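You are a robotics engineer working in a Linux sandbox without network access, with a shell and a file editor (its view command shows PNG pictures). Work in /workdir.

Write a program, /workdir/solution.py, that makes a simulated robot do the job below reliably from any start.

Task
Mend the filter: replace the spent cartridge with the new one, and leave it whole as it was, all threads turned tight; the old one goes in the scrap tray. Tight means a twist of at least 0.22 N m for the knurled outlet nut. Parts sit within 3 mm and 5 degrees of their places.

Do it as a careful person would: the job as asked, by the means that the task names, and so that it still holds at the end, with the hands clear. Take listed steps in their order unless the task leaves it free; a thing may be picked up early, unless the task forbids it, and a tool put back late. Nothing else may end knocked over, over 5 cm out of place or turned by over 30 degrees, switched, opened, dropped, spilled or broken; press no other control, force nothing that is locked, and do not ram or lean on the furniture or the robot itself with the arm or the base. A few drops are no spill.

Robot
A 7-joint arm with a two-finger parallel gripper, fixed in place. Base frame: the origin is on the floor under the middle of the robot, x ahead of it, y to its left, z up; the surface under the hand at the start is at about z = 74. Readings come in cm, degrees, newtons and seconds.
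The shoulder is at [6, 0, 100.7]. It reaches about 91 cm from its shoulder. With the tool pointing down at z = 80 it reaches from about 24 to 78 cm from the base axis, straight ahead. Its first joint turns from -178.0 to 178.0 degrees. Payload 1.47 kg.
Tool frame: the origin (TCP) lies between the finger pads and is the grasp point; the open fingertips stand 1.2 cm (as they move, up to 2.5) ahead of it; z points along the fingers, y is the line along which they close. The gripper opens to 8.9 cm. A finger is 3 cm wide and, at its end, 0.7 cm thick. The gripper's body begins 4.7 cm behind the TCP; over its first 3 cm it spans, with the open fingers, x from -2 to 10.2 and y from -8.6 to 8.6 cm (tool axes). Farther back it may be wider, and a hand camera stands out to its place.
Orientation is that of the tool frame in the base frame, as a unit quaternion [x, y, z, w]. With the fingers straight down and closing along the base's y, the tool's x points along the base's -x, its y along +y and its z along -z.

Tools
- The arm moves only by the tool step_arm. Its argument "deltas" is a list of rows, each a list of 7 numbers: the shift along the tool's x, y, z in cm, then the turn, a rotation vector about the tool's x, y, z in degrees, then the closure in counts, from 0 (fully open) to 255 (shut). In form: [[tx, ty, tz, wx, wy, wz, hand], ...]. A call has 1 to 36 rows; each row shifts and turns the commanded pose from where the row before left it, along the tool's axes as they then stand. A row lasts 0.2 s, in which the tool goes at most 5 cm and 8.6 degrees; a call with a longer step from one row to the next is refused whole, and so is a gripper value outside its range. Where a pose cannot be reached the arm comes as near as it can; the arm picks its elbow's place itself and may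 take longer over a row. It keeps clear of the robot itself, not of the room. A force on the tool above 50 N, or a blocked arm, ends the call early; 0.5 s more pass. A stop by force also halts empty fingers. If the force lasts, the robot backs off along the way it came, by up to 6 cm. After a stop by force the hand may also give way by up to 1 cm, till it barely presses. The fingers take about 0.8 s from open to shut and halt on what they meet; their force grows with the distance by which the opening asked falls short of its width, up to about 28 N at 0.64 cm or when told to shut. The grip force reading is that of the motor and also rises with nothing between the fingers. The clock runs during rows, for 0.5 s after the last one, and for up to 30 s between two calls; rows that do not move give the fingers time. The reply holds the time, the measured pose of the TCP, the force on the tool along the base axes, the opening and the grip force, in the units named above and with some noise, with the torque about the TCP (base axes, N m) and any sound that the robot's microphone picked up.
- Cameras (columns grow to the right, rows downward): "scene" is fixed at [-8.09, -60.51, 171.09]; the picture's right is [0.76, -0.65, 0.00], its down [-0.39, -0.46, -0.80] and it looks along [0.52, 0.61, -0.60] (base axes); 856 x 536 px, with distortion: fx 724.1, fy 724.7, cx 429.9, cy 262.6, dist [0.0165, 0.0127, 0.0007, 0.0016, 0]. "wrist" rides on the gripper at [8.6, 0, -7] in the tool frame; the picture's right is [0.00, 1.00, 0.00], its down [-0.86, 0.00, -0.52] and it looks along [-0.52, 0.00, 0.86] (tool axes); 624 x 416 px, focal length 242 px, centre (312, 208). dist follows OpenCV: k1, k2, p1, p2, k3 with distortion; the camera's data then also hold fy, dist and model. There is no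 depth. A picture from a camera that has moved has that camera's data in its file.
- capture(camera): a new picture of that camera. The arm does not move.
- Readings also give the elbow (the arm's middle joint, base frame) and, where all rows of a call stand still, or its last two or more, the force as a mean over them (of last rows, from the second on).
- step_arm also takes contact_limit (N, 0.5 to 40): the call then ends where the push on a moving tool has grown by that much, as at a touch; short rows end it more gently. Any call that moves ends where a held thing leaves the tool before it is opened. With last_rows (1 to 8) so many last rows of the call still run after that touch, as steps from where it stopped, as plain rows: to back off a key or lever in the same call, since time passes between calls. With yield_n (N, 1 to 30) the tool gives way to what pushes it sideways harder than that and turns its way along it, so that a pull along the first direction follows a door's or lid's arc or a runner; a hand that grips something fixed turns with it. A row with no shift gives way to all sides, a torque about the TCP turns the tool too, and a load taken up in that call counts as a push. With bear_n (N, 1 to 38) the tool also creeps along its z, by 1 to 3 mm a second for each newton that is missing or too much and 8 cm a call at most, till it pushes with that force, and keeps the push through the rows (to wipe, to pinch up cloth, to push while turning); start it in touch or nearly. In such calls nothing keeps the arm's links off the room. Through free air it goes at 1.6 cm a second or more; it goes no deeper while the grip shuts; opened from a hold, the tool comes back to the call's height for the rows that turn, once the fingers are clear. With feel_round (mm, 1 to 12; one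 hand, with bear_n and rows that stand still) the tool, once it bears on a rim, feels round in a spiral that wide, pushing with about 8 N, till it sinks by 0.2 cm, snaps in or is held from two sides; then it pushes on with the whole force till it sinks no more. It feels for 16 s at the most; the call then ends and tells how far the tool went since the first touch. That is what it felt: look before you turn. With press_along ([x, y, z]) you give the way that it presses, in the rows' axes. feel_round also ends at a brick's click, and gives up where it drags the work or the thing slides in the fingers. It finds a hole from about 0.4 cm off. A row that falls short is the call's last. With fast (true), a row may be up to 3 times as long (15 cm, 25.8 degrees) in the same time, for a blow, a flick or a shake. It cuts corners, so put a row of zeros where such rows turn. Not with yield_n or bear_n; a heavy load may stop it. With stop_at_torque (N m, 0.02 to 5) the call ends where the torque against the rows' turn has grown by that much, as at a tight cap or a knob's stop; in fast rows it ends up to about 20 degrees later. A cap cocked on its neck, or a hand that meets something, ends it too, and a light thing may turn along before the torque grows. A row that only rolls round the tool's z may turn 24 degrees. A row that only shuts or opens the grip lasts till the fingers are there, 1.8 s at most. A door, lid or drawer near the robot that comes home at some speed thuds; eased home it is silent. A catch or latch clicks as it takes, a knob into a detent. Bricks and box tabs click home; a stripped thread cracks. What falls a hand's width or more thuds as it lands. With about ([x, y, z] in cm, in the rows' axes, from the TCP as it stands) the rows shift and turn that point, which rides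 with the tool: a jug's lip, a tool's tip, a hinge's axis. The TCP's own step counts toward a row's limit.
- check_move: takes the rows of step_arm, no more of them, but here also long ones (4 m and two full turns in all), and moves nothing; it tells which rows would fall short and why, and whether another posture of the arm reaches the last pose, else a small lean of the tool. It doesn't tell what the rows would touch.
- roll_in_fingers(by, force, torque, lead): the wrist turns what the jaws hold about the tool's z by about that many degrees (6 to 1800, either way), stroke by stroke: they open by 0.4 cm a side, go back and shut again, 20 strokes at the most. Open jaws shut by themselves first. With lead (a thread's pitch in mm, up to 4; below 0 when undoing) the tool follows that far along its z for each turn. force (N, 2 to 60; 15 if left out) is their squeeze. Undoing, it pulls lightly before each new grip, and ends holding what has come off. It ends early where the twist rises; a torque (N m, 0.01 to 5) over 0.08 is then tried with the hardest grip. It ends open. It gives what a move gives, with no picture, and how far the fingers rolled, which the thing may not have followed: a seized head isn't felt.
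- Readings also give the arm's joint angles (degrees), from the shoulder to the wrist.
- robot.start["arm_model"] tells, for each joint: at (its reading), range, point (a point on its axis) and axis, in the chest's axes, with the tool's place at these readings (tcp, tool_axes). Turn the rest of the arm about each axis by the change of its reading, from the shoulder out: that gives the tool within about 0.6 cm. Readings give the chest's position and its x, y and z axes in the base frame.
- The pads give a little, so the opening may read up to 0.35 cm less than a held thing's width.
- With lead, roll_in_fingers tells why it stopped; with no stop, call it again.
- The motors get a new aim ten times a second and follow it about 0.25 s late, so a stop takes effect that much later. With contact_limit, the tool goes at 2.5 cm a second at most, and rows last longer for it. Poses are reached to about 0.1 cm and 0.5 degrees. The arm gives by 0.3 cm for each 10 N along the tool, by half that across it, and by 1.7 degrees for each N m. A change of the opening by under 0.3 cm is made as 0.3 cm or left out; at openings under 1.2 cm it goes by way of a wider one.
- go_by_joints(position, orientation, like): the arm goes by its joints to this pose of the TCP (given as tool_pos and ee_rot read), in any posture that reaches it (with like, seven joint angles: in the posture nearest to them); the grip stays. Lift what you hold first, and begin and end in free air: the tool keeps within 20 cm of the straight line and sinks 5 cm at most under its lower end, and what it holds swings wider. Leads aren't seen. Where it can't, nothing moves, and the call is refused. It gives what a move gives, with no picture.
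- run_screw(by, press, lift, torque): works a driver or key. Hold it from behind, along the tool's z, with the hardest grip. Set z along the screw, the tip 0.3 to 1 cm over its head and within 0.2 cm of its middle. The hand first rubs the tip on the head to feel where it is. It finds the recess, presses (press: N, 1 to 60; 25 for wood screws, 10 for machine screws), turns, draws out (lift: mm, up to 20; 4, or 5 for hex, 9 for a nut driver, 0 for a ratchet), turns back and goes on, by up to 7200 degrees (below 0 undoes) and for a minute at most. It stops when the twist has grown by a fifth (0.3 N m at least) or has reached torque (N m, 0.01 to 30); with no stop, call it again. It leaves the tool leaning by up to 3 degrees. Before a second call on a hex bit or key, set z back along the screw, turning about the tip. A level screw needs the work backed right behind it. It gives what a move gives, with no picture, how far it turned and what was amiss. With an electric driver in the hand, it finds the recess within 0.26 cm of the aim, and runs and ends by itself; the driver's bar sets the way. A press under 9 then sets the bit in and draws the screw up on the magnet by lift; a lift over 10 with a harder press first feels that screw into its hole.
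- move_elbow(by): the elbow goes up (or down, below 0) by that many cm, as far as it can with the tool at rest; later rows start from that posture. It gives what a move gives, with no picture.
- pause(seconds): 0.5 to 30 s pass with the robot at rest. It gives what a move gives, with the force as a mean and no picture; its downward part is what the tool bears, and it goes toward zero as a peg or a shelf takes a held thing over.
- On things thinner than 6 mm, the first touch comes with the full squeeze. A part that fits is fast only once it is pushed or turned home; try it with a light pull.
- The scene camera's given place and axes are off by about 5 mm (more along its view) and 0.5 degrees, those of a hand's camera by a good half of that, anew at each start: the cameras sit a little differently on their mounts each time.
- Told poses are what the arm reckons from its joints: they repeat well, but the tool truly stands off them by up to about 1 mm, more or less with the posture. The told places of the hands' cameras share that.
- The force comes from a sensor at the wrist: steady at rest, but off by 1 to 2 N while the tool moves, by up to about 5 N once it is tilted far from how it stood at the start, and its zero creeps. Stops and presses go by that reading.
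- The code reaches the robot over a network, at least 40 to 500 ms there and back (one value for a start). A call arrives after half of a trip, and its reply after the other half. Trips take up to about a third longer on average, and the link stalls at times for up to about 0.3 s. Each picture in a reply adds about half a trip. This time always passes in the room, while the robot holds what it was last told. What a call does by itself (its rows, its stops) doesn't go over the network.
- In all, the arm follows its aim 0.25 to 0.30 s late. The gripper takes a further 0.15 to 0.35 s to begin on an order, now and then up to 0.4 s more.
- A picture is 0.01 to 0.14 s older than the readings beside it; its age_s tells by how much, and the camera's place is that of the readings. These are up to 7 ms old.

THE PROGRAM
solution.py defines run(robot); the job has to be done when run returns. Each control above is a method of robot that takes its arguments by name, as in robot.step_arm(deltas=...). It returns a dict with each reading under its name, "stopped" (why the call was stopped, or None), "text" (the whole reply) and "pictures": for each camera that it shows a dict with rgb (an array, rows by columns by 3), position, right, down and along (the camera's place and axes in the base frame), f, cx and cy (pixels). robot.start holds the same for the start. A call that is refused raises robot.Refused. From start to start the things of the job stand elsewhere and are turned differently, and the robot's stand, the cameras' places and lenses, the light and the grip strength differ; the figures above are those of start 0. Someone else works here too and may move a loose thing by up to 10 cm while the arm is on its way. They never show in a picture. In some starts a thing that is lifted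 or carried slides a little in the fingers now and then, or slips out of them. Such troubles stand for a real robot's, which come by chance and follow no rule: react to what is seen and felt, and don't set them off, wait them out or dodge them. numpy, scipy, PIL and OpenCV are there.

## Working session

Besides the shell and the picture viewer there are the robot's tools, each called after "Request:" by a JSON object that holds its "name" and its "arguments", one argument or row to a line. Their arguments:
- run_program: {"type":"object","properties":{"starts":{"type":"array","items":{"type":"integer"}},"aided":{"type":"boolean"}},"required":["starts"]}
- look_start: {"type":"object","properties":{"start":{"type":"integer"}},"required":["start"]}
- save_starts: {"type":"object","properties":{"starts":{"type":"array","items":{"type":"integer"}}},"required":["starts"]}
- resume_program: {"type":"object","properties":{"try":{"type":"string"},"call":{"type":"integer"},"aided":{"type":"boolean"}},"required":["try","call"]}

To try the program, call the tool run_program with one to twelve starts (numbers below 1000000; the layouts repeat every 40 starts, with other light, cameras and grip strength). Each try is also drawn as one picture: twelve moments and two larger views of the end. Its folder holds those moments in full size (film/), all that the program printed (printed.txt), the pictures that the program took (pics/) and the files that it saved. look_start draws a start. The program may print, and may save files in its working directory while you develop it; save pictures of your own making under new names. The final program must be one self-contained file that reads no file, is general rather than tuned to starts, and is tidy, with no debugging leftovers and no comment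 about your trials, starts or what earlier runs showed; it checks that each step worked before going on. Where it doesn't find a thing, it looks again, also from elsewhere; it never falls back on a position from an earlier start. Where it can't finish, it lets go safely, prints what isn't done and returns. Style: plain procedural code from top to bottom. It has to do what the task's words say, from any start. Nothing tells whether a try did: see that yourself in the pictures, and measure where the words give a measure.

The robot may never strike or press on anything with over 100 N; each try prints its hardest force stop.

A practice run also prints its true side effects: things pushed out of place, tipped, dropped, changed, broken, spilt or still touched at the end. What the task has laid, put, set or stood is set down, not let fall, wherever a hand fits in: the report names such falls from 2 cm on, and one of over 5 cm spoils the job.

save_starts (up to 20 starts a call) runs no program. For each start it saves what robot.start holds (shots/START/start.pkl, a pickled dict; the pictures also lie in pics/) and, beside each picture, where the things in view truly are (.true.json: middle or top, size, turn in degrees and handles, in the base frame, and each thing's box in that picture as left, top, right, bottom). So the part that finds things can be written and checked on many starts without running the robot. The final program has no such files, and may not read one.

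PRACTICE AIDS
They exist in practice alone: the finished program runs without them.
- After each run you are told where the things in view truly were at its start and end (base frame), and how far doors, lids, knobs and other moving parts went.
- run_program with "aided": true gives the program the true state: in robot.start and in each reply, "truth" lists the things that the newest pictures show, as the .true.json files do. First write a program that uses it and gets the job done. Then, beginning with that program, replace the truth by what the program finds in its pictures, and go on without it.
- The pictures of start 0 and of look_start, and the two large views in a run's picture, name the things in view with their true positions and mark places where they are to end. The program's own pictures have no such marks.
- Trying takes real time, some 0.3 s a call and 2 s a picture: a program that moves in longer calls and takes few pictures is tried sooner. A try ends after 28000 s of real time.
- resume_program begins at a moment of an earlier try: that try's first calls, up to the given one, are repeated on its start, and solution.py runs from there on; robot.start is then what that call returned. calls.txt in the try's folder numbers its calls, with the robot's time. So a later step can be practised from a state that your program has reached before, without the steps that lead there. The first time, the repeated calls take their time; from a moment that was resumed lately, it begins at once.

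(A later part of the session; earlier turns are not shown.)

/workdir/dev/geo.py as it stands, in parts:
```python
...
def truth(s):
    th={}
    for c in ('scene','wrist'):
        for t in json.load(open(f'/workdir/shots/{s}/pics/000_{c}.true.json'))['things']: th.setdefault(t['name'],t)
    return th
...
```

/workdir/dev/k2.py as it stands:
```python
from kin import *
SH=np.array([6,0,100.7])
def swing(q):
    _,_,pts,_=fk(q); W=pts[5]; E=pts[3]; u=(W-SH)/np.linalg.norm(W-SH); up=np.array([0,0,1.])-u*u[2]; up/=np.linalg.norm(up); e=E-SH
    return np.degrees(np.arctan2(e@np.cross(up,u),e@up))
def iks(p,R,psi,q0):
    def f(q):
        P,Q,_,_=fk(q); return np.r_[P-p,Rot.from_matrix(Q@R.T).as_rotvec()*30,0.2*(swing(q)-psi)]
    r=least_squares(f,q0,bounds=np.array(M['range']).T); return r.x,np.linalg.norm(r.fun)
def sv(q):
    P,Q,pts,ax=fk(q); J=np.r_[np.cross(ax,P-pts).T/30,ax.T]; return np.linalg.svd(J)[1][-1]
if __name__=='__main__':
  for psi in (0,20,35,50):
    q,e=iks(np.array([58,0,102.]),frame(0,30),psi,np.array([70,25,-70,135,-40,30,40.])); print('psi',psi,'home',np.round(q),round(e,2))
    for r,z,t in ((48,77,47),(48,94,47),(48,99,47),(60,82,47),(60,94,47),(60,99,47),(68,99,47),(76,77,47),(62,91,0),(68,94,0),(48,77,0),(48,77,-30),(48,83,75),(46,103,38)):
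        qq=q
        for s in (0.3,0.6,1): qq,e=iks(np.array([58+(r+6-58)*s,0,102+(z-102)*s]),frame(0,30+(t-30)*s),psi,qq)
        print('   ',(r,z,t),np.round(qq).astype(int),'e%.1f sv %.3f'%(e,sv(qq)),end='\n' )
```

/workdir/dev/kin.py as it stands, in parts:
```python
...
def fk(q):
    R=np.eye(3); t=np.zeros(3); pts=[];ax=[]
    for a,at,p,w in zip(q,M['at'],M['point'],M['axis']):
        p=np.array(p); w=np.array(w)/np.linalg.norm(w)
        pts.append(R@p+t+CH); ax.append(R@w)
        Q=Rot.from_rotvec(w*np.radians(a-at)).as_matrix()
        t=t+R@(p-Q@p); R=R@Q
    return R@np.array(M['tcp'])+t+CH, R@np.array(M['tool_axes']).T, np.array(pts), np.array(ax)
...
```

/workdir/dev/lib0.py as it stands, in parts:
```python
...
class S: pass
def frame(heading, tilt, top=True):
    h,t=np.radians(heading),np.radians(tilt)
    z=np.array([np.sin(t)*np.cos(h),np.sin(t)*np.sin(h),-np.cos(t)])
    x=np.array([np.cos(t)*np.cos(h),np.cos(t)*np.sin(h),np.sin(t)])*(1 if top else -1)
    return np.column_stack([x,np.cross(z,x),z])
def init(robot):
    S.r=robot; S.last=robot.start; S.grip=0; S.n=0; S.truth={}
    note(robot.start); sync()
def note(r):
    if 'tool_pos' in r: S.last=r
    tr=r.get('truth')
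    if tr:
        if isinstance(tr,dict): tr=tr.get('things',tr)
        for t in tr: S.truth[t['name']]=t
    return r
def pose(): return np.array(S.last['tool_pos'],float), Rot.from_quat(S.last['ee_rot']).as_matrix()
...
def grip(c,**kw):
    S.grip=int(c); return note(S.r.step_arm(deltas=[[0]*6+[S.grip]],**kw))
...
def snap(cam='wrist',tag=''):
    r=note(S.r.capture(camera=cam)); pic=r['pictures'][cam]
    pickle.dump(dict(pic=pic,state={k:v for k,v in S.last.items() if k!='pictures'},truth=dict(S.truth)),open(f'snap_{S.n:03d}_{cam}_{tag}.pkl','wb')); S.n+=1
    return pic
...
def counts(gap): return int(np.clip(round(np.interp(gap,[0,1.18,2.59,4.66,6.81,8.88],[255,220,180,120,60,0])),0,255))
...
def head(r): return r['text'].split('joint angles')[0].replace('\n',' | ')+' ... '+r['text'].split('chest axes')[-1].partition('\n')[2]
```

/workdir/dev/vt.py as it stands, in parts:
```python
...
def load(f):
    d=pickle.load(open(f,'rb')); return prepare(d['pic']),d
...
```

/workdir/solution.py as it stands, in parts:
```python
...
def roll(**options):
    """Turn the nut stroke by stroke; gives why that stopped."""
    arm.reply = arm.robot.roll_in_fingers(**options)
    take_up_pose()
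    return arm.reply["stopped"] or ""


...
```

```bash
cd /workdir && tail -60 runs/011_start0/log.txt | cut -c1-250; ls dev/*.py; cat dev/lib0.py | head -80
```

```text
 1117.6 tighten  -> False
 1117.6 > tighten 
 1119.3  set_gap 5.00  -> [66.12 18.99 94.16] F[ 0.3  0.  -1.3] M0.00 gap5.04/0 J[18 33 -1 75  0 71 10] 
 1120.6  move pose[66.08 19.06 94.15] h18 l0 3.00  -> [66.07 19.09 94.1 ] F[ 0.6 -0.1 -1.1] M-0.01 gap5.04/0 J[17 33  1 75  0 72  0] 
 1123.4  move pose[66.08 19.06 90.8 ] h18 l0 0.40 5  -> [66.08 19.06 90.82] F[ 0.6 -0.2 -1.1] M0.00 gap5.04/0 J[17 34  1 79  0 67  0] 
 1125.5  set_gap 2.20  -> [66.1  19.   90.87] F[ 1.4 -1.8 -0.8] M0.02 gap3.41/28 J[17 34  1 79  0 67  0] 
 1131.7  set_gap 5.00  -> [66.14 18.98 90.87] F[ 0.2  0.2 -1.2] M-0.01 gap5.04/0 J[18 35 -1 78  0 67 10] 
 1133.2  move pose[66.14 18.98 94.15] h7 l-0 1.50  -> [66.14 18.98 94.07] F[ 0.6  0.2 -1.5] M-0.01 gap5.04/0 J[18 34 -1 75  0 72 10] 
 1133.2  nut_twist  -> -0.19
 1133.2 tighten  -> False
 1133.2 > tighten 
 1135.0  set_gap 5.00  -> [66.14 18.98 94.1 ] F[ 0.5  0.1 -1.4] M-0.01 gap5.04/0 J[18 34 -1 75  0 72 10] 
 1136.3  move pose[66.08 19.06 94.15] h18 l0 3.00  -> [66.07 19.06 94.1 ] F[ 0.7  0.1 -1.2] M-0.01 gap5.04/0 J[17 33  1 75 -1 72  0] 
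 1139.0  move pose[66.08 19.06 90.8 ] h18 l0 0.40 5  -> [66.07 19.05 90.78] F[ 0.6  0.2 -1.4] M-0.01 gap5.04/0 J[17 34  1 79 -1 67  0] 
 1141.3  set_gap 2.20  -> [66.11 18.99 90.82] F[ 1.3 -1.8 -0.7] M-0.03 gap3.41/27 J[17 34  1 79 -1 67  0] 
 1147.4  set_gap 5.00  -> [66.12 18.97 90.82] F[ 0.7  0.1 -0.9] M-0.01 gap5.04/0 J[18 34 -1 79  0 67 10] 
 1148.9  move pose[66.13 18.98 94.15] h7 l-0 1.50  -> [66.1  18.98 94.08] F[ 0.4  0.1 -1.5] M-0.01 gap5.04/0 J[18 33 -1 75  0 72 10] 
 1148.9  nut_twist  -> -0.20
 1148.9 tighten  -> False
 1148.9 > tighten 
 1150.7  set_gap 5.00  -> [66.1  18.98 94.07] F[ 0.4  0.  -1.5] M0.00 gap5.04/0 J[18 33 -1 75  0 72 10] 
 1152.0  move pose[66.08 19.06 94.15] h18 l0 3.00  -> [66.02 19.06 94.17] F[ 0.7  0.1 -1.1] M-0.01 gap5.04/0 J[17 33  1 76 -1 71  0] 
 1154.7  move pose[66.08 19.06 90.8 ] h18 l0 0.40 5  -> [66.03 19.04 90.77] F[ 0.5  0.  -1.1] M0.00 gap5.04/0 J[17 34  1 79 -1 66  0] 
 1155.9  move pose[66.13 19.07 90.8 ] h18 l0  -> [66.03 19.04 90.82] F[ 0.3  0.  -1.2] M0.00 gap5.04/0 J[17 34  1 79 -1 66  0] 
 1157.0  move pose[66.17 19.08 90.8 ] h18 l0  -> [66.11 19.12 90.83] F[ 0.3  0.5 -1.5] M-0.01 gap5.04/0 J[17 34  1 79 -1 66  0] 
 1158.1  move pose[66.15 19.03 90.8 ] h18 l0  -> [66.18 19.08 90.8 ] F[ 0.3  0.3 -1.2] M0.00 gap5.04/0 J[17 34  1 79 -1 66  0] 
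 1159.3  move pose[66.07 19.01 90.8 ] h18 l0  -> [66.04 19.01 90.77] F[ 0.1  0.2 -1.5] M0.00 gap5.04/0 J[17 34  1 79 -1 66  0] 
 1161.4  set_gap 2.20  -> [66.06 18.97 90.8 ] F[ 0.1 -0.4 -1.4] M-0.21 gap3.41/27 J[17 34  1 79 -1 66  0] 
 1167.9  set_gap 5.00  -> [66.06 18.95 90.83] F[ 0.6 -0.1 -1.2] M-0.01 gap5.04/0 J[18 34 -1 80  0 66 10] 
 1169.4  move pose[66.06 18.95 94.15] h7 l0 1.50  -> [65.99 18.93 94.16] F[ 0.5  0.1 -1.4] M-0.01 gap5.04/0 J[18 33 -1 76  0 71 10] 
 1169.4  nut_twist  -> -0.06
 1169.4 tighten  -> False
 1169.4 > tighten 
 1171.2  set_gap 5.00  -> [65.99 18.93 94.13] F[ 0.3  0.2 -1.4] M-0.01 gap5.04/0 J[18 33 -1 76  0 71 10] 
 1172.5  move pose[66.08 19.06 94.15] h18 l0 3.00  -> [66.04 19.06 94.17] F[ 0.4  0.3 -1.4] M-0.01 gap5.04/0 J[17 33  1 76 -1 71  0] 
 1175.2  move pose[66.08 19.06 90.8 ] h18 l0 0.40 5  -> [66.07 19.08 90.82] F[ 0.4 -0.3 -1.5] M-0.01 gap5.04/0 J[17 34  1 79 -1 66  0] 
 1177.5  set_gap 2.20  -> [66.09 19.   90.85] F[ 1.3 -2.  -1.3] M-0.26 gap3.41/28 J[17 34  1 79 -1 66  0] 
 1183.5  set_gap 5.00  -> [66.12 18.99 90.86] F[ 0.3  0.  -1.3] M-0.01 gap5.04/0 J[18 34 -1 79  0 67 10] 
 1185.0  move pose[66.12 18.99 94.15] h7 l0 1.50  -> [66.09 18.97 94.11] F[ 0.4  0.  -1.6] M-0.01 gap5.04/0 J[18 33 -1 75  0 71 10] 
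 1185.0  nut_twist  -> 0.19
 1185.0 tighten  -> False
 1185.0 > tighten 
 1186.8  set_gap 5.00  -> [66.09 18.97 94.12] F[ 0.3 -0.1 -1.5] M-0.02 gap5.04/0 J[18 33 -1 75  0 71 10] 
 1188.1  move pose[66.08 19.06 94.15] h18 l0 3.00  -> [66.1  19.07 94.18] F[ 0.2  0.2 -1.3] M-0.01 gap5.04/0 J[17 34  1 75 -1 72  0] 
 1190.8  move pose[66.08 19.06 90.8 ] h18 l0 0.40 5  -> [66.06 19.04 90.8 ] F[ 0.3  0.2 -1.4] M-0.01 gap5.04/0 J[17 35  1 78 -1 67  0] 
 1193.1  set_gap 2.20  -> [66.09 19.   90.87] F[ 0.8 -1.5 -0.9] M-0.17 gap3.41/28 J[17 35  1 78 -1 67  0] 
 1198.9  set_gap 5.00  -> [66.1  18.99 90.86] F[ 0.7 -0.2 -0.9] M-0.01 gap5.04/0 J[18 34 -1 79  0 67 10] 
 1200.5  move pose[66.11 18.98 94.15] h6 l-0 1.50  -> [66.09 18.96 94.12] F[ 0.5 -0.3 -1.6] M-0.01 gap5.04/0 J[18 33 -1 75  0 72 10] 
 1200.5  nut_twist  -> 0.00
 1200.5 tighten  -> False
 1200.5 > tighten 
 1202.2  set_gap 5.00  -> [66.1  18.97 94.16] F[ 0.6 -0.2 -1.4] M-0.02 gap5.04/0 J[18 33 -1 75  0 72 10] 
 1203.5  move pose[66.08 19.06 94.15] h18 l0 3.00  -> [66.1  19.11 94.13] F[ 0.4 -0.1 -1.4] M-0.02 gap5.04/0 J[17 33  1 75 -1 72  0] 
 1206.3  move pose[66.08 19.06 90.8 ] h18 l0 0.40 5  -> [66.07 19.08 90.78] F[ 0.4  0.1 -1.4] M-0.01 gap5.04/0 J[17 34  1 79 -1 67  0] 
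 1208.8  set_gap 2.20  -> [66.08 18.99 90.81] F[ 1.4 -2.  -1.1] M-0.28 gap3.41/28 J[17 34  1 79 -1 67  0] 
 1215.0  set_gap 5.00  -> [66.11 18.97 90.81] F[ 0.4 -0.1 -1.3] M-0.01 gap5.04/0 J[18 34  0 79  0 67 10] 
 1216.5  move pose[66.11 18.97 94.15] h7 l-0 1.50  -> [66.11 18.98 94.13] F[ 0.4 -0.2 -1.6] M-0.01 gap5.04/0 J[18 33  0 75  0 72 10] 
 1216.5  nut_twist  -> 0.30
 1216.5 tighten  -> True
 1218.9 go_home   -> [ 49.9   13.91 101.98] F[ 0.7  0.2 -1.4] M-0.01 gap5.04/0 J[ 17 -23   0 142   0  30   0] 
dev/col.py
dev/common.py
dev/debug.py
dev/e1.py
dev/e2.py
dev/e3.py
dev/e4.py
dev/e5.py
dev/e6.py
dev/e7.py
dev/geo.py
dev/k2.py
dev/kin.py
dev/lib0.py
dev/ls_fallen.py
dev/mont.py
dev/prof.py
dev/t1.py
dev/t2.py
dev/t3.py
dev/t4.py
dev/t5.py
dev/t6.py
dev/vt.py
import numpy as np, cv2, pickle
from scipy.spatial.transform import Rotation as Rot
np.set_printoptions(precision=3, suppress=True, linewidth=160)
class S: pass
def frame(heading, tilt, top=True):
    h,t=np.radians(heading),np.radians(tilt)
    z=np.array([np.sin(t)*np.cos(h),np.sin(t)*np.sin(h),-np.cos(t)])
    x=np.array([np.cos(t)*np.cos(h),np.cos(t)*np.sin(h),np.sin(t)])*(1 if top else -1)
    return np.column_stack([x,np.cross(z,x),z])
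def init(robot):
    S.r=robot; S.last=robot.start; S.grip=0; S.n=0; S.truth={}
    note(robot.start); sync()
def note(r):
    if 'tool_pos' in r: S.last=r
    tr=r.get('truth')
    if tr:
        if isinstance(tr,dict): tr=tr.get('things',tr)
        for t in tr: S.truth[t['name']]=t
    return r
def pose(): return np.array(S.last['tool_pos'],float), Rot.from_quat(S.last['ee_rot']).as_matrix()
def sync(): S.p,S.R=pose()
def show(tag):
    r=S.last
    print(tag,'t',r['t'],'p',r['tool_pos'],'q',r['ee_rot'],'F',r['force'],'M',r['moment'],'gap',r['finger_gap'],r['finger_force'],'J',r['joint angles'],'stop',r['stopped'])
def rows_to(p,R,step=4.0,turn=8.0):
    d=np.asarray(p,float)-S.p; w=Rot.from_matrix(S.R.T@R).as_rotvec(degrees=True)
    n=max(1,int(np.ceil(max(np.linalg.norm(d)/step,np.linalg.norm(w)/turn))))
    rows=[];Rc=S.R
    for i in range(n):
        rows.append([*map(float,Rc.T@d/n),*map(float,w/n),S.grip]); Rc=Rc@Rot.from_rotvec(w/n,degrees=True).as_matrix()
    return rows
def move(p,R=None,step=4.0,turn=8.0,still=0,**kw):
    R=S.R if R is None else R
    rows=rows_to(p,R,step,turn)+[[0]*6+[S.grip]]*still
    for i in range(0,len(rows),36):
        r=note(S.r.step_arm(deltas=rows[i:i+36],**kw))
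        if r['stopped']:
            d=np.asarray(p,float)-S.p
            if 'on the row' in r['stopped'] and np.linalg.norm(d)>0: S.p=S.p+d*((pose()[0]-S.p)@d)/(d@d)
            else: sync()
            return r
    S.p,S.R=np.array(p,float),R
    return r
def grip(c,**kw):
    S.grip=int(c); return note(S.r.step_arm(deltas=[[0]*6+[S.grip]],**kw))
def joints(p,R,like=None):
    kw={} if like is None else dict(like=list(map(float,like)))
    r=note(S.r.go_by_joints(position=list(map(float,p)),orientation=list(map(float,Rot.from_matrix(R).as_quat())),**kw)); S.p,S.R=np.array(p,float),R; return r
def snap(cam='wrist',tag=''):
    r=note(S.r.capture(camera=cam)); pic=r['pictures'][cam]
    pickle.dump(dict(pic=pic,state={k:v for k,v in S.last.items() if k!='pictures'},truth=dict(S.truth)),open(f'snap_{S.n:03d}_{cam}_{tag}.pkl','wb')); S.n+=1
    return pic
def tpos(n): 
    t=S.truth[n]; return np.array(t.get('centre',t.get('top')),float)
def settle(p,R=None,tol=0.025,n=4):
    R=S.R if R is None else R
    for i in range(n):
        q,Q=pose(); e=np.asarray(p)-q; E=Rot.from_matrix(R@Q.T)
        if np.linalg.norm(e)<tol and np.degrees(E.magnitude())<0.25: break
        move(S.p+e,E.as_matrix()@S.R); print('   settle',e,np.asarray(p)-pose()[0])
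def tipz(gap):
    s=3.5465-(8.88-gap)/2
    return 1.2+np.sqrt(5.5**2-s*s)-4.2039
def counts(gap): return int(np.clip(round(np.interp(gap,[0,1.18,2.59,4.66,6.81,8.88],[255,220,180,120,60,0])),0,255))
def tr(n):
    t=S.truth[n]; return (n,t.get('centre'),t.get('yaw'),t.get('tilt'))
def head(r): return r['text'].split('joint angles')[0].replace('\n',' | ')+' ... '+r['text'].split('chest axes')[-1].partition('\n')[2]
```

```bash
cd /workdir
cat dev/lib0.py > solution.py && cat >> solution.py <<'E'

def run(robot):
    init(robot)
    print(head(robot.start))
    S.grip=counts(4.4)
    def st(tag):
        r=S.last; R=pose()[1]; t=S.truth.get('knurled outlet nut',{})
        print(tag,'h%.1f'%np.degrees(np.arctan2(R[1,0],R[0,0])),'M',r['moment'][2],'F',r['force'],'gap',r['finger_gap'],'yaw',t.get('yaw'),(r['stopped'] or '')[:40], 'HEARD'+r['text'].split('heard')[1][:40] if 'heard' in r['text'] else '')
    snap(); print(S.truth.get('knurled outlet nut'))
    grip(S.grip); st('open')
    for k in range(2):
        grip(counts(2.2)); note(robot.step_arm(deltas=[[0]*6+[S.grip]]*3)); st('grip')
        for i in range(12):
            note(robot.step_arm(deltas=[[0,0,0,0,0,1.0 if k==0 else 2.0,S.grip]]+[[0]*6+[S.grip]]*2)); st(' turn')
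        grip(counts(4.4)); note(robot.step_arm(deltas=[[0]*6+[S.grip]]*3)); snap(); st('open')
E
```

```text
(no output)
```

Request:
{"name": "resume_program", "arguments": {
  "try": "011_start0",
  "call": 334,
  "aided": true
}}

```text
start 0: the program ran to its end; ended at 1120 s after 36 calls; force stops 0; side effects: none; picture: runs/012_start0/film.png
truly, at the start (base frame, cm): new cartridge middle [59.2, 47.5, 75.8], turned 4.0 degrees; mesh ring middle [66.0, 19.0, 82.8], turned -90.0 degrees; mineral ring middle [66.0, 19.0, 84.6], turned -90.0 degrees; pleated ring middle [66.0, 19.0, 86.5], turned -90.0 degrees; filter housing middle [66.0, 19.0, 83.0], turned -90.0 degrees; knurled outlet nut middle [66.0, 19.0, 89.3], turned -90.0 degrees; spent cartridge middle [66.0, 19.0, 80.4], turned -90.0 degrees; scrap tray top [70.1, -9.9, 74.4], turned -115.0 degrees
truly, at the end (base frame, cm): new cartridge middle [66.0, 19.1, 80.4], turned -22.0 degrees; mesh ring middle [66.1, 19.1, 82.8], turned -89.0 degrees; mineral ring middle [66.1, 19.1, 84.6], turned -88.0 degrees; pleated ring middle [66.0, 19.0, 86.5], turned -88.0 degrees; filter housing middle [65.9, 19.0, 83.0], turned -89.0 degrees; knurled outlet nut middle [66.0, 19.0, 89.2], turned -107.0 degrees; spent cartridge middle [70.4, -9.6, 76.2], turned -115.0 degrees; scrap tray top [70.1, -9.9, 74.4], turned -115.0 degrees; shower filter leaflet middle [89.8, 25.5, 87.3], turned -94.0 degrees; scrap tray middle [70.1, -9.9, 75.5], turned -115.0 degrees
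t: 1067.0 | tool_pos: [65.92, 18.97, 90.91] | ee_rot: [0.998, 0.055, 0.001, 0.002] | force: [0.6, -0.2, -1.0] | mean force: [0.59, -0.13, -1.07] | moment: [0.05, 0.08, -0.01] | finger_gap: 4.85 | finger_force: 0.0 |  ... fingers rolled: 353.0
strokes: 5
stopped: the twist at the wrist rose to the torque asked for
{'name': 'knurled outlet nut', 'centre': [66.0, 19.0, 89.2], 'size': [3.5, 3.5, 2.3], 'yaw': -106.0, 'tilt': 0, 'foot_top_z': [88.1, 90.4]}
open h6.3 M -0.01 F [0.7, -0.3, -1.0] gap 4.44 yaw -106.0  
grip h6.3 M -0.14 F [0.6, -0.4, -0.9] gap 3.19 yaw -106.0  
 turn h6.0 M 0.34 F [0.7, -0.3, -0.3] gap 3.19 yaw -106.0  
 turn h5.3 M 0.55 F [0.3, -0.9, -0.8] gap 3.19 yaw -106.0  
 turn h4.4 M 0.53 F [0.3, -0.6, -0.5] gap 3.24 yaw -106.0  
 turn h3.1 M 0.58 F [0.9, -0.1, -1.1] gap 3.24 yaw -106.0  
 turn h2.3 M 0.52 F [0.3, 0.0, -0.6] gap 3.29 yaw -107.0  
 turn h1.0 M 0.56 F [0.4, -0.8, -1.1] gap 3.29 yaw -107.0  
 turn h0.2 M 0.46 F [0.4, -0.3, -0.7] gap 3.31 yaw -107.0  
 turn h-0.7 M 0.6 F [1.2, -0.1, -1.4] gap 3.31 yaw -107.0  
 turn h-1.7 M 0.46 F [-0.1, -0.7, -0.9] gap 3.31 yaw -107.0  
 turn h-3.2 M 0.57 F [0.7, -0.6, -1.3] gap 3.36 yaw -107.0  
 turn h-3.9 M 0.44 F [-0.2, -0.6, -1.0] gap 3.36 yaw -107.0  
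 turn h-4.8 M 0.52 F [-1.1, 0.7, -1.5] gap 3.36 yaw -107.0  
open h-5.8 M -0.01 F [0.8, -0.2, -1.3] gap 4.49 yaw -107.0  
grip h-5.7 M -0.06 F [0.3, -0.8, -0.7] gap 3.41 yaw -107.0  
 turn h-6.9 M 0.35 F [0.3, -0.5, -0.9] gap 3.41 yaw -107.0  
 turn h-9.1 M 0.48 F [0.6, -0.5, -1.2] gap 3.41 yaw -107.0  
 turn h-10.9 M 0.48 F [0.8, -0.9, -1.4] gap 3.43 yaw -107.0  
 turn h-13.1 M 0.24 F [0.3, 0.0, -0.8] gap 3.43 yaw -107.0  
 turn h-15.2 M 0.16 F [-0.2, 0.3, -0.9] gap 3.43 yaw -107.0  
 turn h-17.4 M 0.25 F [0.3, 0.0, -1.3] gap 3.43 yaw -107.0  
 turn h-19.1 M 0.33 F [0.5, -0.1, -1.3] gap 3.43 yaw -107.0  
 turn h-21.6 M 0.16 F [0.4, -0.4, -1.2] gap 3.43 yaw -107.0  
 turn h-23.3 M 0.13 F [0.3, 0.0, -0.7] gap 3.43 yaw -107.0  
 turn h-25.3 M 0.11 F [-0.2, -0.3, -1.0] gap 3.41 yaw -107.0  
 turn h-27.5 M 0.2 F [0.4, 0.4, -1.3] gap 3.41 yaw -107.0  
 turn h-29.4 M 0.15 F [0.5, 0.2, -1.2] gap 3.36 yaw -107.0  
open h-29.5 M -0.01 F [0.6, 0.1, -1.4] gap 4.37 yaw -107.0
```

```bash
cd /workdir && cat dev/lib0.py > solution.py && cat >> solution.py <<'E'

def run(robot):
    init(robot)
    S.grip=counts(4.4)
    def st(tag):
        r=S.last; R=pose()[1]; t=S.truth.get('knurled outlet nut',{})
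        print(tag,'h%.1f'%np.degrees(np.arctan2(R[1,0],R[0,0])),'M',r['moment'][2],'gap',r['finger_gap'],'yaw',t.get('yaw'),(r['stopped'] or '')[:80], 'HEARD'+r['text'].split('heard')[1][:40] if 'heard' in r['text'] else '')
    def probe():
        grip(counts(2.2)); note(robot.step_arm(deltas=[[0]*6+[S.grip]]*3)); out=[S.last['moment'][2]]
        for i in range(8):
            note(robot.step_arm(deltas=[[0,0,0,0,0,0.5,S.grip]])); out.append(S.last['moment'][2])
            if out[-1]>0.3: break
        grip(counts(4.4)); snap(); st('probe %s'%out)
    for tq in (0.15,0.22,0.28,0.28):
        note(robot.roll_in_fingers(by=-60,force=20,torque=0.8,lead=-1.5)); snap(); st('undo')
        note(robot.roll_in_fingers(by=200,force=15,torque=tq,lead=1.5)); snap(); st('roll %.2f'%tq)
        probe()
    for k in range(2):
        note(robot.roll_in_fingers(by=90,force=60,torque=1.5,lead=1.5)); snap(); st('hard')
E
```

```text
(no output)
```

Request:
{"name": "resume_program", "arguments": {
  "try": "011_start0",
  "call": 334,
  "aided": true
}}

```text
start 0: the program ran to its end; ended at 1217 s after 47 calls; force stops 0; side effects: none; picture: runs/013_start0/film.png
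truly, at the start (base frame, cm): new cartridge middle [59.2, 47.5, 75.8], turned 4.0 degrees; mesh ring middle [66.0, 19.0, 82.8], turned -90.0 degrees; mineral ring middle [66.0, 19.0, 84.6], turned -90.0 degrees; pleated ring middle [66.0, 19.0, 86.5], turned -90.0 degrees; filter housing middle [66.0, 19.0, 83.0], turned -90.0 degrees; knurled outlet nut middle [66.0, 19.0, 89.3], turned -90.0 degrees; spent cartridge middle [66.0, 19.0, 80.4], turned -90.0 degrees; scrap tray top [70.1, -9.9, 74.4], turned -115.0 degrees
truly, at the end (base frame, cm): new cartridge middle [66.0, 19.1, 80.4], turned -22.0 degrees; mesh ring middle [66.1, 19.1, 82.8], turned -89.0 degrees; mineral ring middle [66.1, 19.1, 84.6], turned -88.0 degrees; pleated ring middle [66.0, 19.0, 86.5], turned -88.0 degrees; filter housing middle [65.9, 19.0, 83.0], turned -89.0 degrees; knurled outlet nut middle [66.0, 19.0, 89.2], turned -106.0 degrees; spent cartridge middle [70.4, -9.6, 76.2], turned -115.0 degrees; scrap tray top [70.1, -9.9, 74.4], turned -115.0 degrees; shower filter leaflet middle [89.8, 25.5, 87.3], turned -94.0 degrees; scrap tray middle [70.1, -9.9, 75.5], turned -115.0 degrees
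undo h66.3 M 0.0 gap 4.8 yaw -106.0  
roll 0.15 h51.4 M -0.01 gap 5.11 yaw -106.0 the twist at the wrist rose to the torque asked for 
probe [0.14, 0.22, 0.46] h50.1 M -0.01 gap 4.44 yaw -106.0  
undo h110.4 M -0.01 gap 4.8 yaw -106.0  
roll 0.22 h97.9 M -0.01 gap 5.11 yaw -106.0 the twist at the wrist rose to the torque asked for 
probe [-0.19, -0.1, 0.17, 0.34] h96.3 M -0.01 gap 4.44 yaw -106.0  
undo h156.6 M -0.01 gap 4.8 yaw -105.0  
roll 0.28 h143.0 M 0.0 gap 5.11 yaw -105.0 the twist at the wrist rose to the torque asked for 
probe [0.03, 0.28, 0.12, 0.28, 0.46] h141.2 M -0.01 gap 4.44 yaw -105.0  
undo h141.9 M -0.01 gap 4.85 yaw -105.0  
roll 0.28 h142.2 M -0.01 gap 4.85 yaw -105.0 the twist at the wrist rose to the torque asked for 
probe [-0.03, 0.13, 0.36] h141.1 M -0.02 gap 4.44 yaw -105.0  
hard h51.1 M -0.01 gap 4.85 yaw -105.0  
hard h-39.2 M -0.01 gap 4.85 yaw -106.0
```

```bash
cd /workdir
cat dev/lib0.py > solution.py && cat >> solution.py <<'E'

def run(robot):
    init(robot)
    S.grip=counts(4.4)
    def st(tag):
        r=S.last; R=pose()[1]; t=S.truth.get('knurled outlet nut',{})
        print(tag,'h%.1f'%np.degrees(np.arctan2(R[1,0],R[0,0])),'M',r['moment'][2],'gap',r['finger_gap'],'yaw',t.get('yaw'),(r['stopped'] or '')[:80], 'HEARD'+r['text'].split('heard')[1][:40] if 'heard' in r['text'] else '')
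    def probe(lim):
        grip(counts(2.2)); note(robot.step_arm(deltas=[[0]*6+[S.grip]]*3)); out=[S.last['moment'][2]]
        for i in range(24):
            note(robot.step_arm(deltas=[[0,0,0,0,0,1.0,S.grip]])); out.append((S.last['moment'][2],S.truth['knurled outlet nut']['yaw']))
            if out[-1][0]>lim: break
        grip(counts(4.4)); snap(); st('probe %s'%out)
    snap(); st('start')
    note(robot.roll_in_fingers(by=900,force=12,lead=1.5)); snap(); st('roll'); print(head(S.last)[-120:])
    probe(0.3); probe(0.3); probe(0.45)
E
```

```text
(no output)
```

Request:
{"name": "resume_program", "arguments": {
  "try": "011_start0",
  "call": 333,
  "aided": true
}}

```text
start 0: the program ran to its end; ended at 1106 s after 19 calls; force stops 0; side effects: none; picture: runs/014_start0/film.png
truly, at the start (base frame, cm): new cartridge middle [59.2, 47.5, 75.8], turned 4.0 degrees; mesh ring middle [66.0, 19.0, 82.8], turned -90.0 degrees; mineral ring middle [66.0, 19.0, 84.6], turned -90.0 degrees; pleated ring middle [66.0, 19.0, 86.5], turned -90.0 degrees; filter housing middle [66.0, 19.0, 83.0], turned -90.0 degrees; knurled outlet nut middle [66.0, 19.0, 89.3], turned -90.0 degrees; spent cartridge middle [66.0, 19.0, 80.4], turned -90.0 degrees; scrap tray top [70.1, -9.9, 74.4], turned -115.0 degrees
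truly, at the end (base frame, cm): new cartridge middle [66.0, 19.1, 80.4], turned -22.0 degrees; mesh ring middle [66.1, 19.1, 82.8], turned -89.0 degrees; mineral ring middle [66.1, 19.1, 84.6], turned -88.0 degrees; pleated ring middle [66.0, 19.0, 86.5], turned -88.0 degrees; filter housing middle [65.9, 19.0, 83.0], turned -89.0 degrees; knurled outlet nut middle [66.0, 19.0, 89.2], turned -106.0 degrees; spent cartridge middle [70.4, -9.6, 76.2], turned -115.0 degrees; scrap tray top [70.1, -9.9, 74.4], turned -115.0 degrees; shower filter leaflet middle [89.8, 25.5, 87.3], turned -94.0 degrees; scrap tray middle [70.1, -9.9, 75.5], turned -115.0 degrees
start h17.0 M -0.01 gap 4.8 yaw -96.0  
roll h46.0 M 0.0 gap 4.8 yaw -106.0 it turns too hard, or the strokes slip, at about 1.13 N m 
er_force: 0.0 |  ... fingers rolled: 372.0
strokes: 7
stopped: it turns too hard, or the strokes slip, at about 1.13 N m
probe [0.04, (0.46, -106.0)] h45.3 M -0.01 gap 4.39 yaw -106.0  
probe [0.1, (0.64, -106.0)] h44.0 M -0.01 gap 4.39 yaw -106.0  
probe [0.08, (0.32, -106.0), (0.61, -106.0)] h42.3 M -0.01 gap 4.44 yaw -106.0
```

```bash
cd /workdir
cat dev/geo.py | head -30; python3 - <<'E'
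import json,glob,numpy as np
out=[]
for s in range(40):
    d={}
    for f in glob.glob(f'shots/{s}/pics/*.true.json'):
        j=json.load(open(f)); j=j.get('things',j) if isinstance(j,dict) else j
        for t in j: d[t['name']]=t
    def h(n):
        t=d.get(n)
        if not t: return '--'
        p=np.array(t.get('centre',t.get('top')))[:2]-[6,0]; return '%d/%d'%(np.degrees(np.arctan2(p[1],p[0])),np.linalg.norm(p))
    out.append(f"{s}: F{h('filter housing')} N{h('new cartridge')} T{h('scrap tray')}")
print(' | '.join(out))
E
```

```text
import numpy as np,cv2,pickle,json
def project(pic,P):
    d=np.asarray(P,float)-np.asarray(pic['position']); z=d@np.asarray(pic['along'])
    z=np.where(z>0.5,z,np.nan)
    x=d@np.asarray(pic['right'])/z; y=d@np.asarray(pic['down'])/z
    k1,k2,p1,p2,k3=pic.get('dist',np.zeros(5)); r2=x*x+y*y; g=1+r2*(k1+r2*(k2+r2*k3))
    x,y=x*g+2*p1*x*y+p2*(r2+2*x*x), y*g+p1*(r2+2*y*y)+2*p2*x*y
    return np.stack([pic['cx']+pic['f']*x,pic['cy']+pic.get('fy',pic['f'])*y],-1)
def truth(s):
    th={}
    for c in ('scene','wrist'):
        for t in json.load(open(f'/workdir/shots/{s}/pics/000_{c}.true.json'))['things']: th.setdefault(t['name'],t)
    return th
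def start(s): return pickle.load(open(f'/workdir/shots/{s}/start.pkl','rb'))
0: F17/62 N41/71 T-8/64 | 1: F16/67 N29/66 T-2/64 | 2: F8/60 N30/59 T-18/52 | 3: F13/61 N35/57 T-9/64 | 4: F17/62 N36/75 T-8/67 | 5: F3/65 N24/76 T-12/61 | 6: F17/62 N29/67 T-11/57 | 7: F0/60 N10/63 T-21/58 | 8: F0/60 N26/74 T-29/62 | 9: F17/62 N34/61 T-2/52 | 10: F8/60 N4/48 T-16/57 | 11: F-32/68 N-23/61 T-50/64 | 12: F17/62 N30/69 T-4/53 | 13: F12/66 N18/76 T0/68 | 14: F12/66 N20/74 T-14/59 | 15: F12/66 N33/75 T-6/63 | 16: F3/65 N14/70 T-23/69 | 17: F8/60 N23/59 T-20/62 | 18: F13/61 N24/59 T-13/63 | 19: F17/62 N28/69 T5/51 | 20: F-82/61 N-74/67 T-95/66 | 21: F8/60 N14/49 T-18/52 | 22: F3/65 N14/72 T-11/59 | 23: F0/60 N15/47 T-20/50 | 24: F8/60 N15/72 T-7/62 | 25: F-19/63 N11/67 T-42/68 | 26: F-19/63 N5/69 T-35/62 | 27: F0/60 N16/50 T-27/63 | 28: F0/60 N13/65 T-15/61 | 29: F17/62 N36/56 T-7/53 | 30: F0/60 N-1/70 T-23/66 | 31: F8/60 N22/71 T-15/63 | 32: F-36/67 N-39/56 T-53/61 | 33: F7/65 N25/72 T-8/61 | 34: F3/65 N15/63 T-23/61 | 35: F0/60 N11/72 T-28/68 | 36: F8/60 N24/47 T-13/73 | 37: F17/62 N27/66 T0/60 | 38: F-19/63 N2/73 T-42/68 | 39: F8/60 N23/72 T-15/57
```

```bash
cd /workdir/dev && python3 - <<'E'
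from k2 import *
print(M['range'])
for r,t in ((48,30),(50,30),(48,20)):
  for psi in (40,50,60):
    q,e=iks(np.array([6+r,0,102.]),frame(0,t),psi,np.array([96,45,-110,126,63,53,-42.])); print(r,t,psi,np.round(q),round(e,2),np.round(fk(q)[2][3]),np.round(fk(q)[2][5]))
E
grep -n "blocked" /workdir/runs/011_start34/log.txt | head -5 | cut -c1-260
```

```text
[[-175.0, 175.0], [-116.0, 118.0], [-175.0, 175.0], [-3.0, 181.0], [-175.0, 175.0], [-95.0, 178.0], [-175.0, 175.0]]
48 30 40 [ 112.   39. -121.  135.   54.   46.  -38.] 0.0 [  4.  17. 125.] [ 36.   5. 120.]
48 30 50 [ 105.   47. -118.  134.   62.   54.  -43.] 0.0 [  5.  20. 122.] [ 37.   5. 121.]
48 30 60 [ 100.   55. -117.  133.   69.   61.  -46.] 0.0 [  7.  23. 119.] [ 37.   5. 121.]
50 30 40 [ 107.   38. -116.  131.   55.   46.  -38.] 0.0 [  6.  17. 125.] [ 38.   5. 120.]
50 30 50 [ 100.   46. -114.  130.   63.   53.  -43.] 0.0 [  7.  20. 123.] [ 39.   5. 121.]
50 30 60 [  95.   55. -114.  129.   70.   61.  -46.] 0.0 [  9.  23. 119.] [ 39.   5. 121.]
48 20 40 [ 104.   37. -117.  126.   45.   58.  -32.] 0.0 [  7.  16. 126.] [ 40.   4. 123.]
48 20 50 [  98.   45. -115.  125.   53.   64.  -37.] 0.0 [  8.  20. 123.] [ 40.   5. 123.]
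48 20 60 [  93.   53. -115.  124.   60.   71.  -41.] 0.0 [ 10.  22. 120.] [ 40.   5. 123.]
87:  303.9   move pose[56.26 27.71 98.55] h29 l47 2.00  -> [54.81 29.89 96.67] F[-16.   20.6   2.6] M-1.62 gap5.48/17 J[ 21   2   8 138 -12  -5  10] stopped in row 1: the arm was blocked; the commanded pose is now the measured one
94:  307.6   move pose[56.32 27.74 98.55] h29 l46 2.00  -> [57.69 26.04 99.2 ] F[ 19.5 -26.3   6. ] M2.02 gap5.48/17 J[ 14   0  13 135  -1  -1   1] stopped in row 2: the arm was blocked; the commanded pose is now the measured one
98:  309.4   move pose[56.33 27.74 99.2 ] h29 l45 2.00  -> [51.89 34.95 98.09] F[ 24.4 -16.   -0.8] M1.65 gap5.48/17 J[ 18   1  19 136  -9  -2   8] stopped in row 2: the arm was blocked; the commanded pose is now the measured one
103:  312.6   move pose[56.35 27.76 98.55] h29 l45 2.00  -> [53.72 30.3  99.6 ] F[-19.1  22.7 -14.9] M-1.75 gap5.48/17 J[  9  -3  21 138 -15  -2  14] stopped in row 5: the arm was blocked; the commanded pose is now the measured one
```

```bash
cd /workdir && for r in 011_start0 011_start11; do echo == $r; awk '/> thread_on/{p=1} p{print} /set_gap/{p=0}' runs/$r/log.txt | sed 's/stopped in row \([0-9]*\): the force on the tool changed.*/STOP\1/; s/  */ /g; s/\[ /[/g; s/ \]/]/g; s/J\[[^]]*\]//; s/ h[-0-9]* l[-0-9]*//; s/M-*[0-9.]* //; s/move pose//' | cut -c1-120 | head -70; done
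```

```text
== 011_start0
 600.9 > thread_on new cartridge
 605.2 [65.45 18.97 91.54] 0.12 4 -> [65.44 18.72 91.48] F[0.7 -0.8 -0.8] gap4.03/18  
 611.5 [65.45 18.97 83.7] 0.30 4 -> [65.5 18.78 83.63] F[0.3 -1.3 -1.] gap4.03/18  
 617.0 [65.45 18.97 81.3] 0.10 4 -> [65.55 18.84 81.81] F[0.6 -0.7 0.3] gap4.03/18  STOP23
 619.4 set_gap 5.68 -> [65.55 18.85 81.81] F[0.8 -0.6 -0.4] gap5.64/0  
 659.5 > thread_on mesh ring
 664.3 [65.53 18.67 91.31] 0.12 4 -> [65.48 18.8 91.37] F[0.5 -1. -0.5] gap3.96/18  
 668.2 [65.53 18.67 86.96] 0.30 4 -> [65.53 18.81 87.06] F[0.4 -0.7 -0.2] gap3.96/18  
 673.7 [65.53 18.67 84.52] 0.10 4 -> [65.62 18.87 85.21] F[0.4 -1. 0.6] gap3.96/18  STOP23
 675.8 set_gap 5.68 -> [65.62 18.87 85.22] F[0.6 -0.9 0.] gap5.69/0  
 714.0 > thread_on mineral ring
 718.8 [65.69 18.86 91.35] 0.12 4 -> [65.73 18.89 91.31] F[0.6 -0.9 -1.] gap3.96/18  
 720.8 [65.69 18.86 88.29] 0.30 4 -> [65.74 18.87 90.18] F[0.2 -0.8 -0.6] gap3.96/18  STOP6
 722.0 [65.69 18.86 90.18] -> [65.76 18.89 90.26] F[0.6 -0.4 -0.7] gap3.96/18  
 723.5 [65.69 18.86 88.16] 0.30 4 -> [65.73 18.86 90.17] F[0.1 -1. -0.7] gap3.96/18  STOP3
 724.6 [65.69 18.86 90.16] -> [65.75 18.88 90.22] F[0.3 -0.8 -0.6] gap3.96/18  
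 726.0 [65.69 18.86 88.18] 0.30 4 -> [65.73 18.87 90.17] F[0. -1. -0.6] gap3.96/18  STOP3
 727.2 [65.69 18.86 90.14] -> [65.75 18.88 90.22] F[0.3 -0.8 -0.6] gap3.96/18  
 728.6 [65.69 18.86 88.16] 0.30 4 -> [65.73 18.87 90.17] F[0.1 -0.8 -0.5] gap3.96/18  STOP3
 729.8 [65.69 18.86 90.12] -> [65.74 18.87 90.21] F[0.5 -0.5 -0.4] gap3.96/19  
 731.2 [65.69 18.86 88.15] 0.30 4 -> [65.73 18.86 90.17] F[0. -1. -0.5] gap3.96/18  STOP3
 732.4 [65.69 18.86 90.1] -> [65.74 18.87 90.2] F[0.2 -1. -0.4] gap3.96/18  
 733.9 [65.69 18.86 88.14] 0.30 4 -> [65.74 18.84 90.18] F[0.1 -1. -0.8] gap3.96/18  STOP3
 735.0 [65.69 18.86 90.08] -> [65.74 18.84 90.22] F[0.4 -1. -0.6] gap3.96/19  
 736.5 [65.69 18.86 88.1] 0.30 4 -> [65.74 18.84 90.18] F[0.1 -1.1 -0.8] gap3.96/18  STOP3
 737.6 [65.69 18.86 90.06] -> [65.74 18.84 90.21] F[0.4 -0.8 -0.7] gap3.96/19  
 739.9 [65.69 18.86 88.09] 0.30 4 -> [65.7 18.86 88.18] F[0.5 -0.5 -1.] gap3.96/18  
 743.7 [65.69 18.86 85.76] 0.10 4 -> [65.73 18.86 87.02] F[0. -1.3 -0.5] gap3.96/19  STOP15
 744.9 [65.69 18.86 87.02] -> [65.73 18.86 86.99] F[0.4 -0.9 -0.6] gap3.96/18  
 747.5 [65.69 18.86 85.87] 0.10 4 -> [65.71 18.86 86.4] F[0. -1. -0.4] gap3.96/18  STOP8
 749.6 set_gap 5.68 -> [65.78 18.94 86.43] F[0.6 -0.8 -0.4] gap5.69/0  
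 784.7 > thread_on pleated ring
 789.5 [65.53 18.65 91.31] 0.12 4 -> [65.62 18.73 91.29] F[0.6 -0.4 -0.5] gap3.96/16  
 791.0 [65.53 18.65 90.53] 0.30 4 -> [65.55 18.65 90.57] F[0.5 -0.7 -0.3] gap3.96/16  
 796.6 [65.53 18.65 88.06] 0.10 4 -> [65.61 18.72 88.7] F[0.3 -0.6 0.2] gap3.96/17  STOP23
 798.7 set_gap 5.68 -> [65.61 18.72 88.7] F[0.5 -0.6 -0.7] gap5.69/0  
 836.4 > thread_on housing
 841.1 [65.47 18.83 96.33] 0.12 4 -> [65.42 18.78 96.27] F[0.3 -0.3 -1.4] gap5.45/17  
 847.8 [65.47 18.83 87.69] 0.30 4 -> [65.35 18.74 87.61] F[0.4 -0.6 -1.1] gap5.45/17  
 853.3 [65.47 18.83 85.31] 0.10 4 -> [65.42 18.77 85.81] F[1. -0.6 0.] gap5.45/16  STOP23
 855.4 set_gap 7.10 -> [65.42 18.78 85.82] F[0.7 -0.2 -0.7] gap7.08/0  
== 011_start11
 566.6 > thread_on new cartridge
 570.7 [63.03 -36.64 91.58] 0.12 4 -> [63.09 -36.57 91.61] F[-0.1 0.5 -0.6] gap4.10/15  
 576.7 [63.03 -36.64 83.58] 0.30 4 -> [63.08 -36.61 83.64] F[0. 0.4 -0.6] gap4.10/16  
 581.3 [63.03 -36.64 81.14] 0.10 4 -> [63.12 -36.63 82.14] F[-0.1 0.4 0.5] gap4.10/16  STOP20
 582.1 [63.03 -36.64 82.14] -> [63.12 -36.63 82.14] F[0. 0.5 0.2] gap4.10/16  
 583.7 [63.03 -36.64 81.21] 0.10 4 -> [63.1 -36.62 82.14] F[0.2 0.2 0.5] gap4.10/16  STOP5
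 584.6 [63.03 -36.64 82.12] -> [63.1 -36.62 82.14] F[0.1 0.3 0.1] gap4.10/15  
 586.1 [63.03 -36.64 81.19] 0.10 4 -> [63.1 -36.62 82.14] F[-0.3 0.4 0.5] gap4.10/15  STOP5
 586.9 [63.03 -36.64 82.1] -> [63.1 -36.62 82.14] F[-0.2 0.5 0.1] gap4.10/15  
 588.5 [63.03 -36.64 81.17] 0.10 4 -> [63.11 -36.62 82.14] F[-0.4 0.5 0.5] gap4.10/14  STOP5
 589.3 [63.03 -36.64 82.08] -> [63.11 -36.62 82.14] F[-0.4 0.5 0.2] gap4.10/15  
 590.9 [63.03 -36.64 81.15] 0.10 4 -> [63.09 -36.62 82.14] F[-0.6 0.4 0.8] gap4.10/15  STOP5
 591.8 [63.03 -36.64 82.06] -> [63.1 -36.62 82.14] F[-0.4 0.5 0.1] gap4.10/16  
 593.6 [63.03 -36.64 81.13] 0.10 4 -> [63.11 -36.62 82.14] F[-0.6 0.5 0.4] gap4.10/16  STOP6
 594.4 [63.03 -36.64 82.04] -> [63.11 -36.62 82.14] F[-0.6 0.5 0.] gap4.10/15  
 596.0 [63.03 -36.64 81.11] 0.10 4 -> [63.09 -36.62 82.14] F[-0.5 0.2 0.8] gap4.10/15  STOP5
 596.9 [63.03 -36.64 82.02] -> [63.1 -36.62 82.14] F[-0.4 0.3 0.1] gap4.10/16  
 598.7 [63.03 -36.64 81.09] 0.10 4 -> [63.11 -36.62 82.14] F[-0.4 0.3 0.4] gap4.10/16  STOP6
 599.5 [63.03 -36.64 82.] -> [63.12 -36.62 82.14] F[-0.4 0.5 0.] gap4.10/15  
 601.1 [63.03 -36.64 81.07] 0.10 4 -> [63.1 -36.61 82.14] F[-0.2 0.7 0.3] gap4.10/15  STOP5
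 602.0 [63.03 -36.64 81.98] -> [63.1 -36.61 82.14] F[-0.5 0.6 -0.1] gap4.10/16  
 603.8 [63.03 -36.64 81.05] 0.10 4 -> [63.11 -36.62 82.14] F[-0.2 0.6 0.3] gap4.10/15  STOP6
 604.6 [63.03 -36.64 81.96] -> [63.11 -36.62 82.14] F[-0.4 0.5 0.] gap4.10/16  
 606.2 [63.03 -36.64 81.03] 0.10 4 -> [63.1 -36.61 82.14] F[-0.4 0.5 0.4] gap4.10/15  STOP5
 607.1 [63.03 -36.64 81.94] -> [63.1 -36.61 82.14] F[-0.5 0.6 -0.2] gap4.10/16  
 608.9 [63.03 -36.64 81.01] 0.10 4 -> [63.11 -36.62 82.14] F[-0.3 0.2 0.4] gap4.10/16  STOP6
 609.7 [63.03 -36.64 81.92] -> [63.11 -36.62 82.14] F[-0.5 0.5 0.] gap4.10/15  
 611.4 [63.03 -36.64 80.99] 0.10 4 -> [63.1 -36.61 82.14] F[-0.3 0.5 0.6] gap4.10/16  STOP5
 612.2 [63.03 -36.64 81.9] -> [63.1 -36.62 82.14] F[-0.5 0.4 0.1] gap4.10/15  
 614.0 [63.03 -36.64 80.97] 0.10 4 -> [63.11 -36.62 82.14] F[-0.3 0.5 0.3] gap4.10/16  STOP6
 614.8 [63.03 -36.64 81.88] -> [63.11 -36.62 82.14] F[-0.3 0.6 0.1] gap4.10/16  
 616.4 [63.03 -36.64 80.95] 0.10 4 -> [63.1 -36.62 82.14] F[-0.1 0.4 0.7] gap4.10/16  STOP5
 616.4 !! thread_on Mishap('the new cartridge does not go down the rod')
 616.4 > recover the new cartridge does not go down the rod
 618.7 [63.03 -36.64 93.55] 1.50 -> [63.07 -36.62 93.88] F[-0.3 0.6 -0.9] gap4.10/15  
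 618.7 free_spot new cartridge 47.00 False -> [65.71 -24.83 74.]
 618.7 > set_down [65.71 -24.83 74.] -22.58 47.00
 620.9 [65.04 -24.66 93.55] 2.00 -> [65.08 -24.53 93.84] F[-0.2 0.5 -0.6] gap4.10/15  
 621.8 [65.04 -24.66 93.55] 2.00 -> [65.09 -24.69 93.54] F[0. 0.4 -0.6] gap4.10/16  
 621.8 see_upright view40 new cartridge [65.77 -24.86 92.14] 0.60 -> fit[65.78 -24.9 92.14] ax[0. 0. 1.] s0.70 sup0.70 h
 621.8 see_upright view40 new cartridge [65.77 -24.86 92.14] 0.60 0.50 -> fit[65.76 -24.9 91.94] ax[0. 0. 1.] s0.93 sup0
 621.8 see_held -> (view40, 0.05)
 627.8 [65.04 -24.66 81.22] 1.00 5 -> [65.06 -24.66 81.18] F[0.1 0.3 -0.9] gap4.10/15  
 630.6 [65.04 -24.66 78.05] 0.30 4 -> [65.14 -24.76 77.98] F[-0.4 0.4 -0.9] gap4.10/16  
 632.8 [65.04 -24.66 76.28] 0.12 3 -> [65.11 -24.72 77.51] F[-0.3 0.9 0.5] gap4.10/15  STOP8
 634.6 set_gap 5.68 -> [65.13 -24.72 77.52] F[-0.1 0.6 -0.2] gap5.69/0  
 662.5 > thread_on new cartridge
 666.5 [63.12 -36.43 91.58] 0.12 4 -> [63.2 -36.59 91.61] F[-0.1 -0.1 -0.9] gap4.10/18  
 672.5 [63.12 -36.43 83.57] 0.30 4 -> [63.15 -36.55 83.6] F[-0.2 0.5 -0.5] gap4.10/18  
 677.7 [63.12 -36.43 81.16] 0.10 4 -> [63.19 -36.56 81.8] F[-0.6 0.7 0.7] gap4.10/18  STOP23
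 679.8 set_gap 5.68 -> [63.19 -36.56 81.8] F[-0.2 0.5 -0.2] gap5.69/0  
 715.8 > thread_on mesh ring
 720.2 [63.02 -36.7 91.33] 0.12 4 -> [63.13 -36.5 91.21] F[-0.4 0.2 -0.2] gap3.98/19  
 723.9 [63.02 -36.7 87.07] 0.30 4 -> [63.05 -36.55 86.9] F[0.3 0.1 -0.4] gap3.98/18  
 729.0 [63.02 -36.7 84.71] 0.10 4 -> [63.1 -36.53 85.16] F[-0.2 0.3 0.4] gap3.98/18  STOP23
 731.1 set_gap 5.68 -> [63.1 -36.54 85.16] F[-0.1 0.2 -0.2] gap5.73/0  
 761.1 > thread_on mineral ring
 765.6 [63.01 -36.48 91.28] 0.12 4 -> [63.01 -36.45 91.33] F[-0.4 0.1 -0.8] gap4.10/18  
 768.2 [63.01 -36.48 88.29] 0.30 4 -> [62.99 -36.5 88.38] F[2.2 -0.1 0.5] gap4.10/18  
 773.6 [63.01 -36.48 85.86] 0.10 4 -> [63.04 -36.5 86.6] F[0.2 0.3 -0.2] gap4.10/18  STOP24
 775.4 set_gap 5.68 -> [63.04 -36.5 86.6] F[0.1 0.3 -0.5] gap5.73/0  
 803.7 > thread_on pleated ring
 808.1 [63.1 -36.56 91.35] 0.12 4 -> [63.23 -36.59 91.49] F[-0.3 0.3 -0.5] gap3.98/18  
 809.5 [63.1 -36.56 90.4] 0.30 4 -> [63.24 -36.59 90.44] F[0.2 0.1 -0.3] gap3.98/18  
 811.4 [63.1 -36.56 88.1] 0.10 4 -> [63.22 -36.56 90.32] F[-0.1 0.1 -0.4] gap3.98/18  STOP6
 812.2 [63.1 -36.56 90.32] -> [63.23 -36.59 90.37] F[-0.2 0.3 -0.5] gap3.98/19  
 813.8 [63.1 -36.56 88.09] 0.10 4 -> [63.23 -36.58 90.29] F[-0.5 0.6 -0.3] gap3.98/18  STOP5
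 814.6 [63.1 -36.56 90.3] -> [63.28 -36.58 90.37] F[-0.1 0.6 -0.3] gap3.98/18  
 816.2 [63.1 -36.56 88.07] 0.10 4 -> [63.24 -36.58 90.32] F[-0.5 0.4 -0.5] gap3.98/18  STOP5
 817.1 [63.1 -36.56 90.28] -> [63.27 -36.58 90.38] F[0. 0.5 -0.6] gap3.98/18  
```

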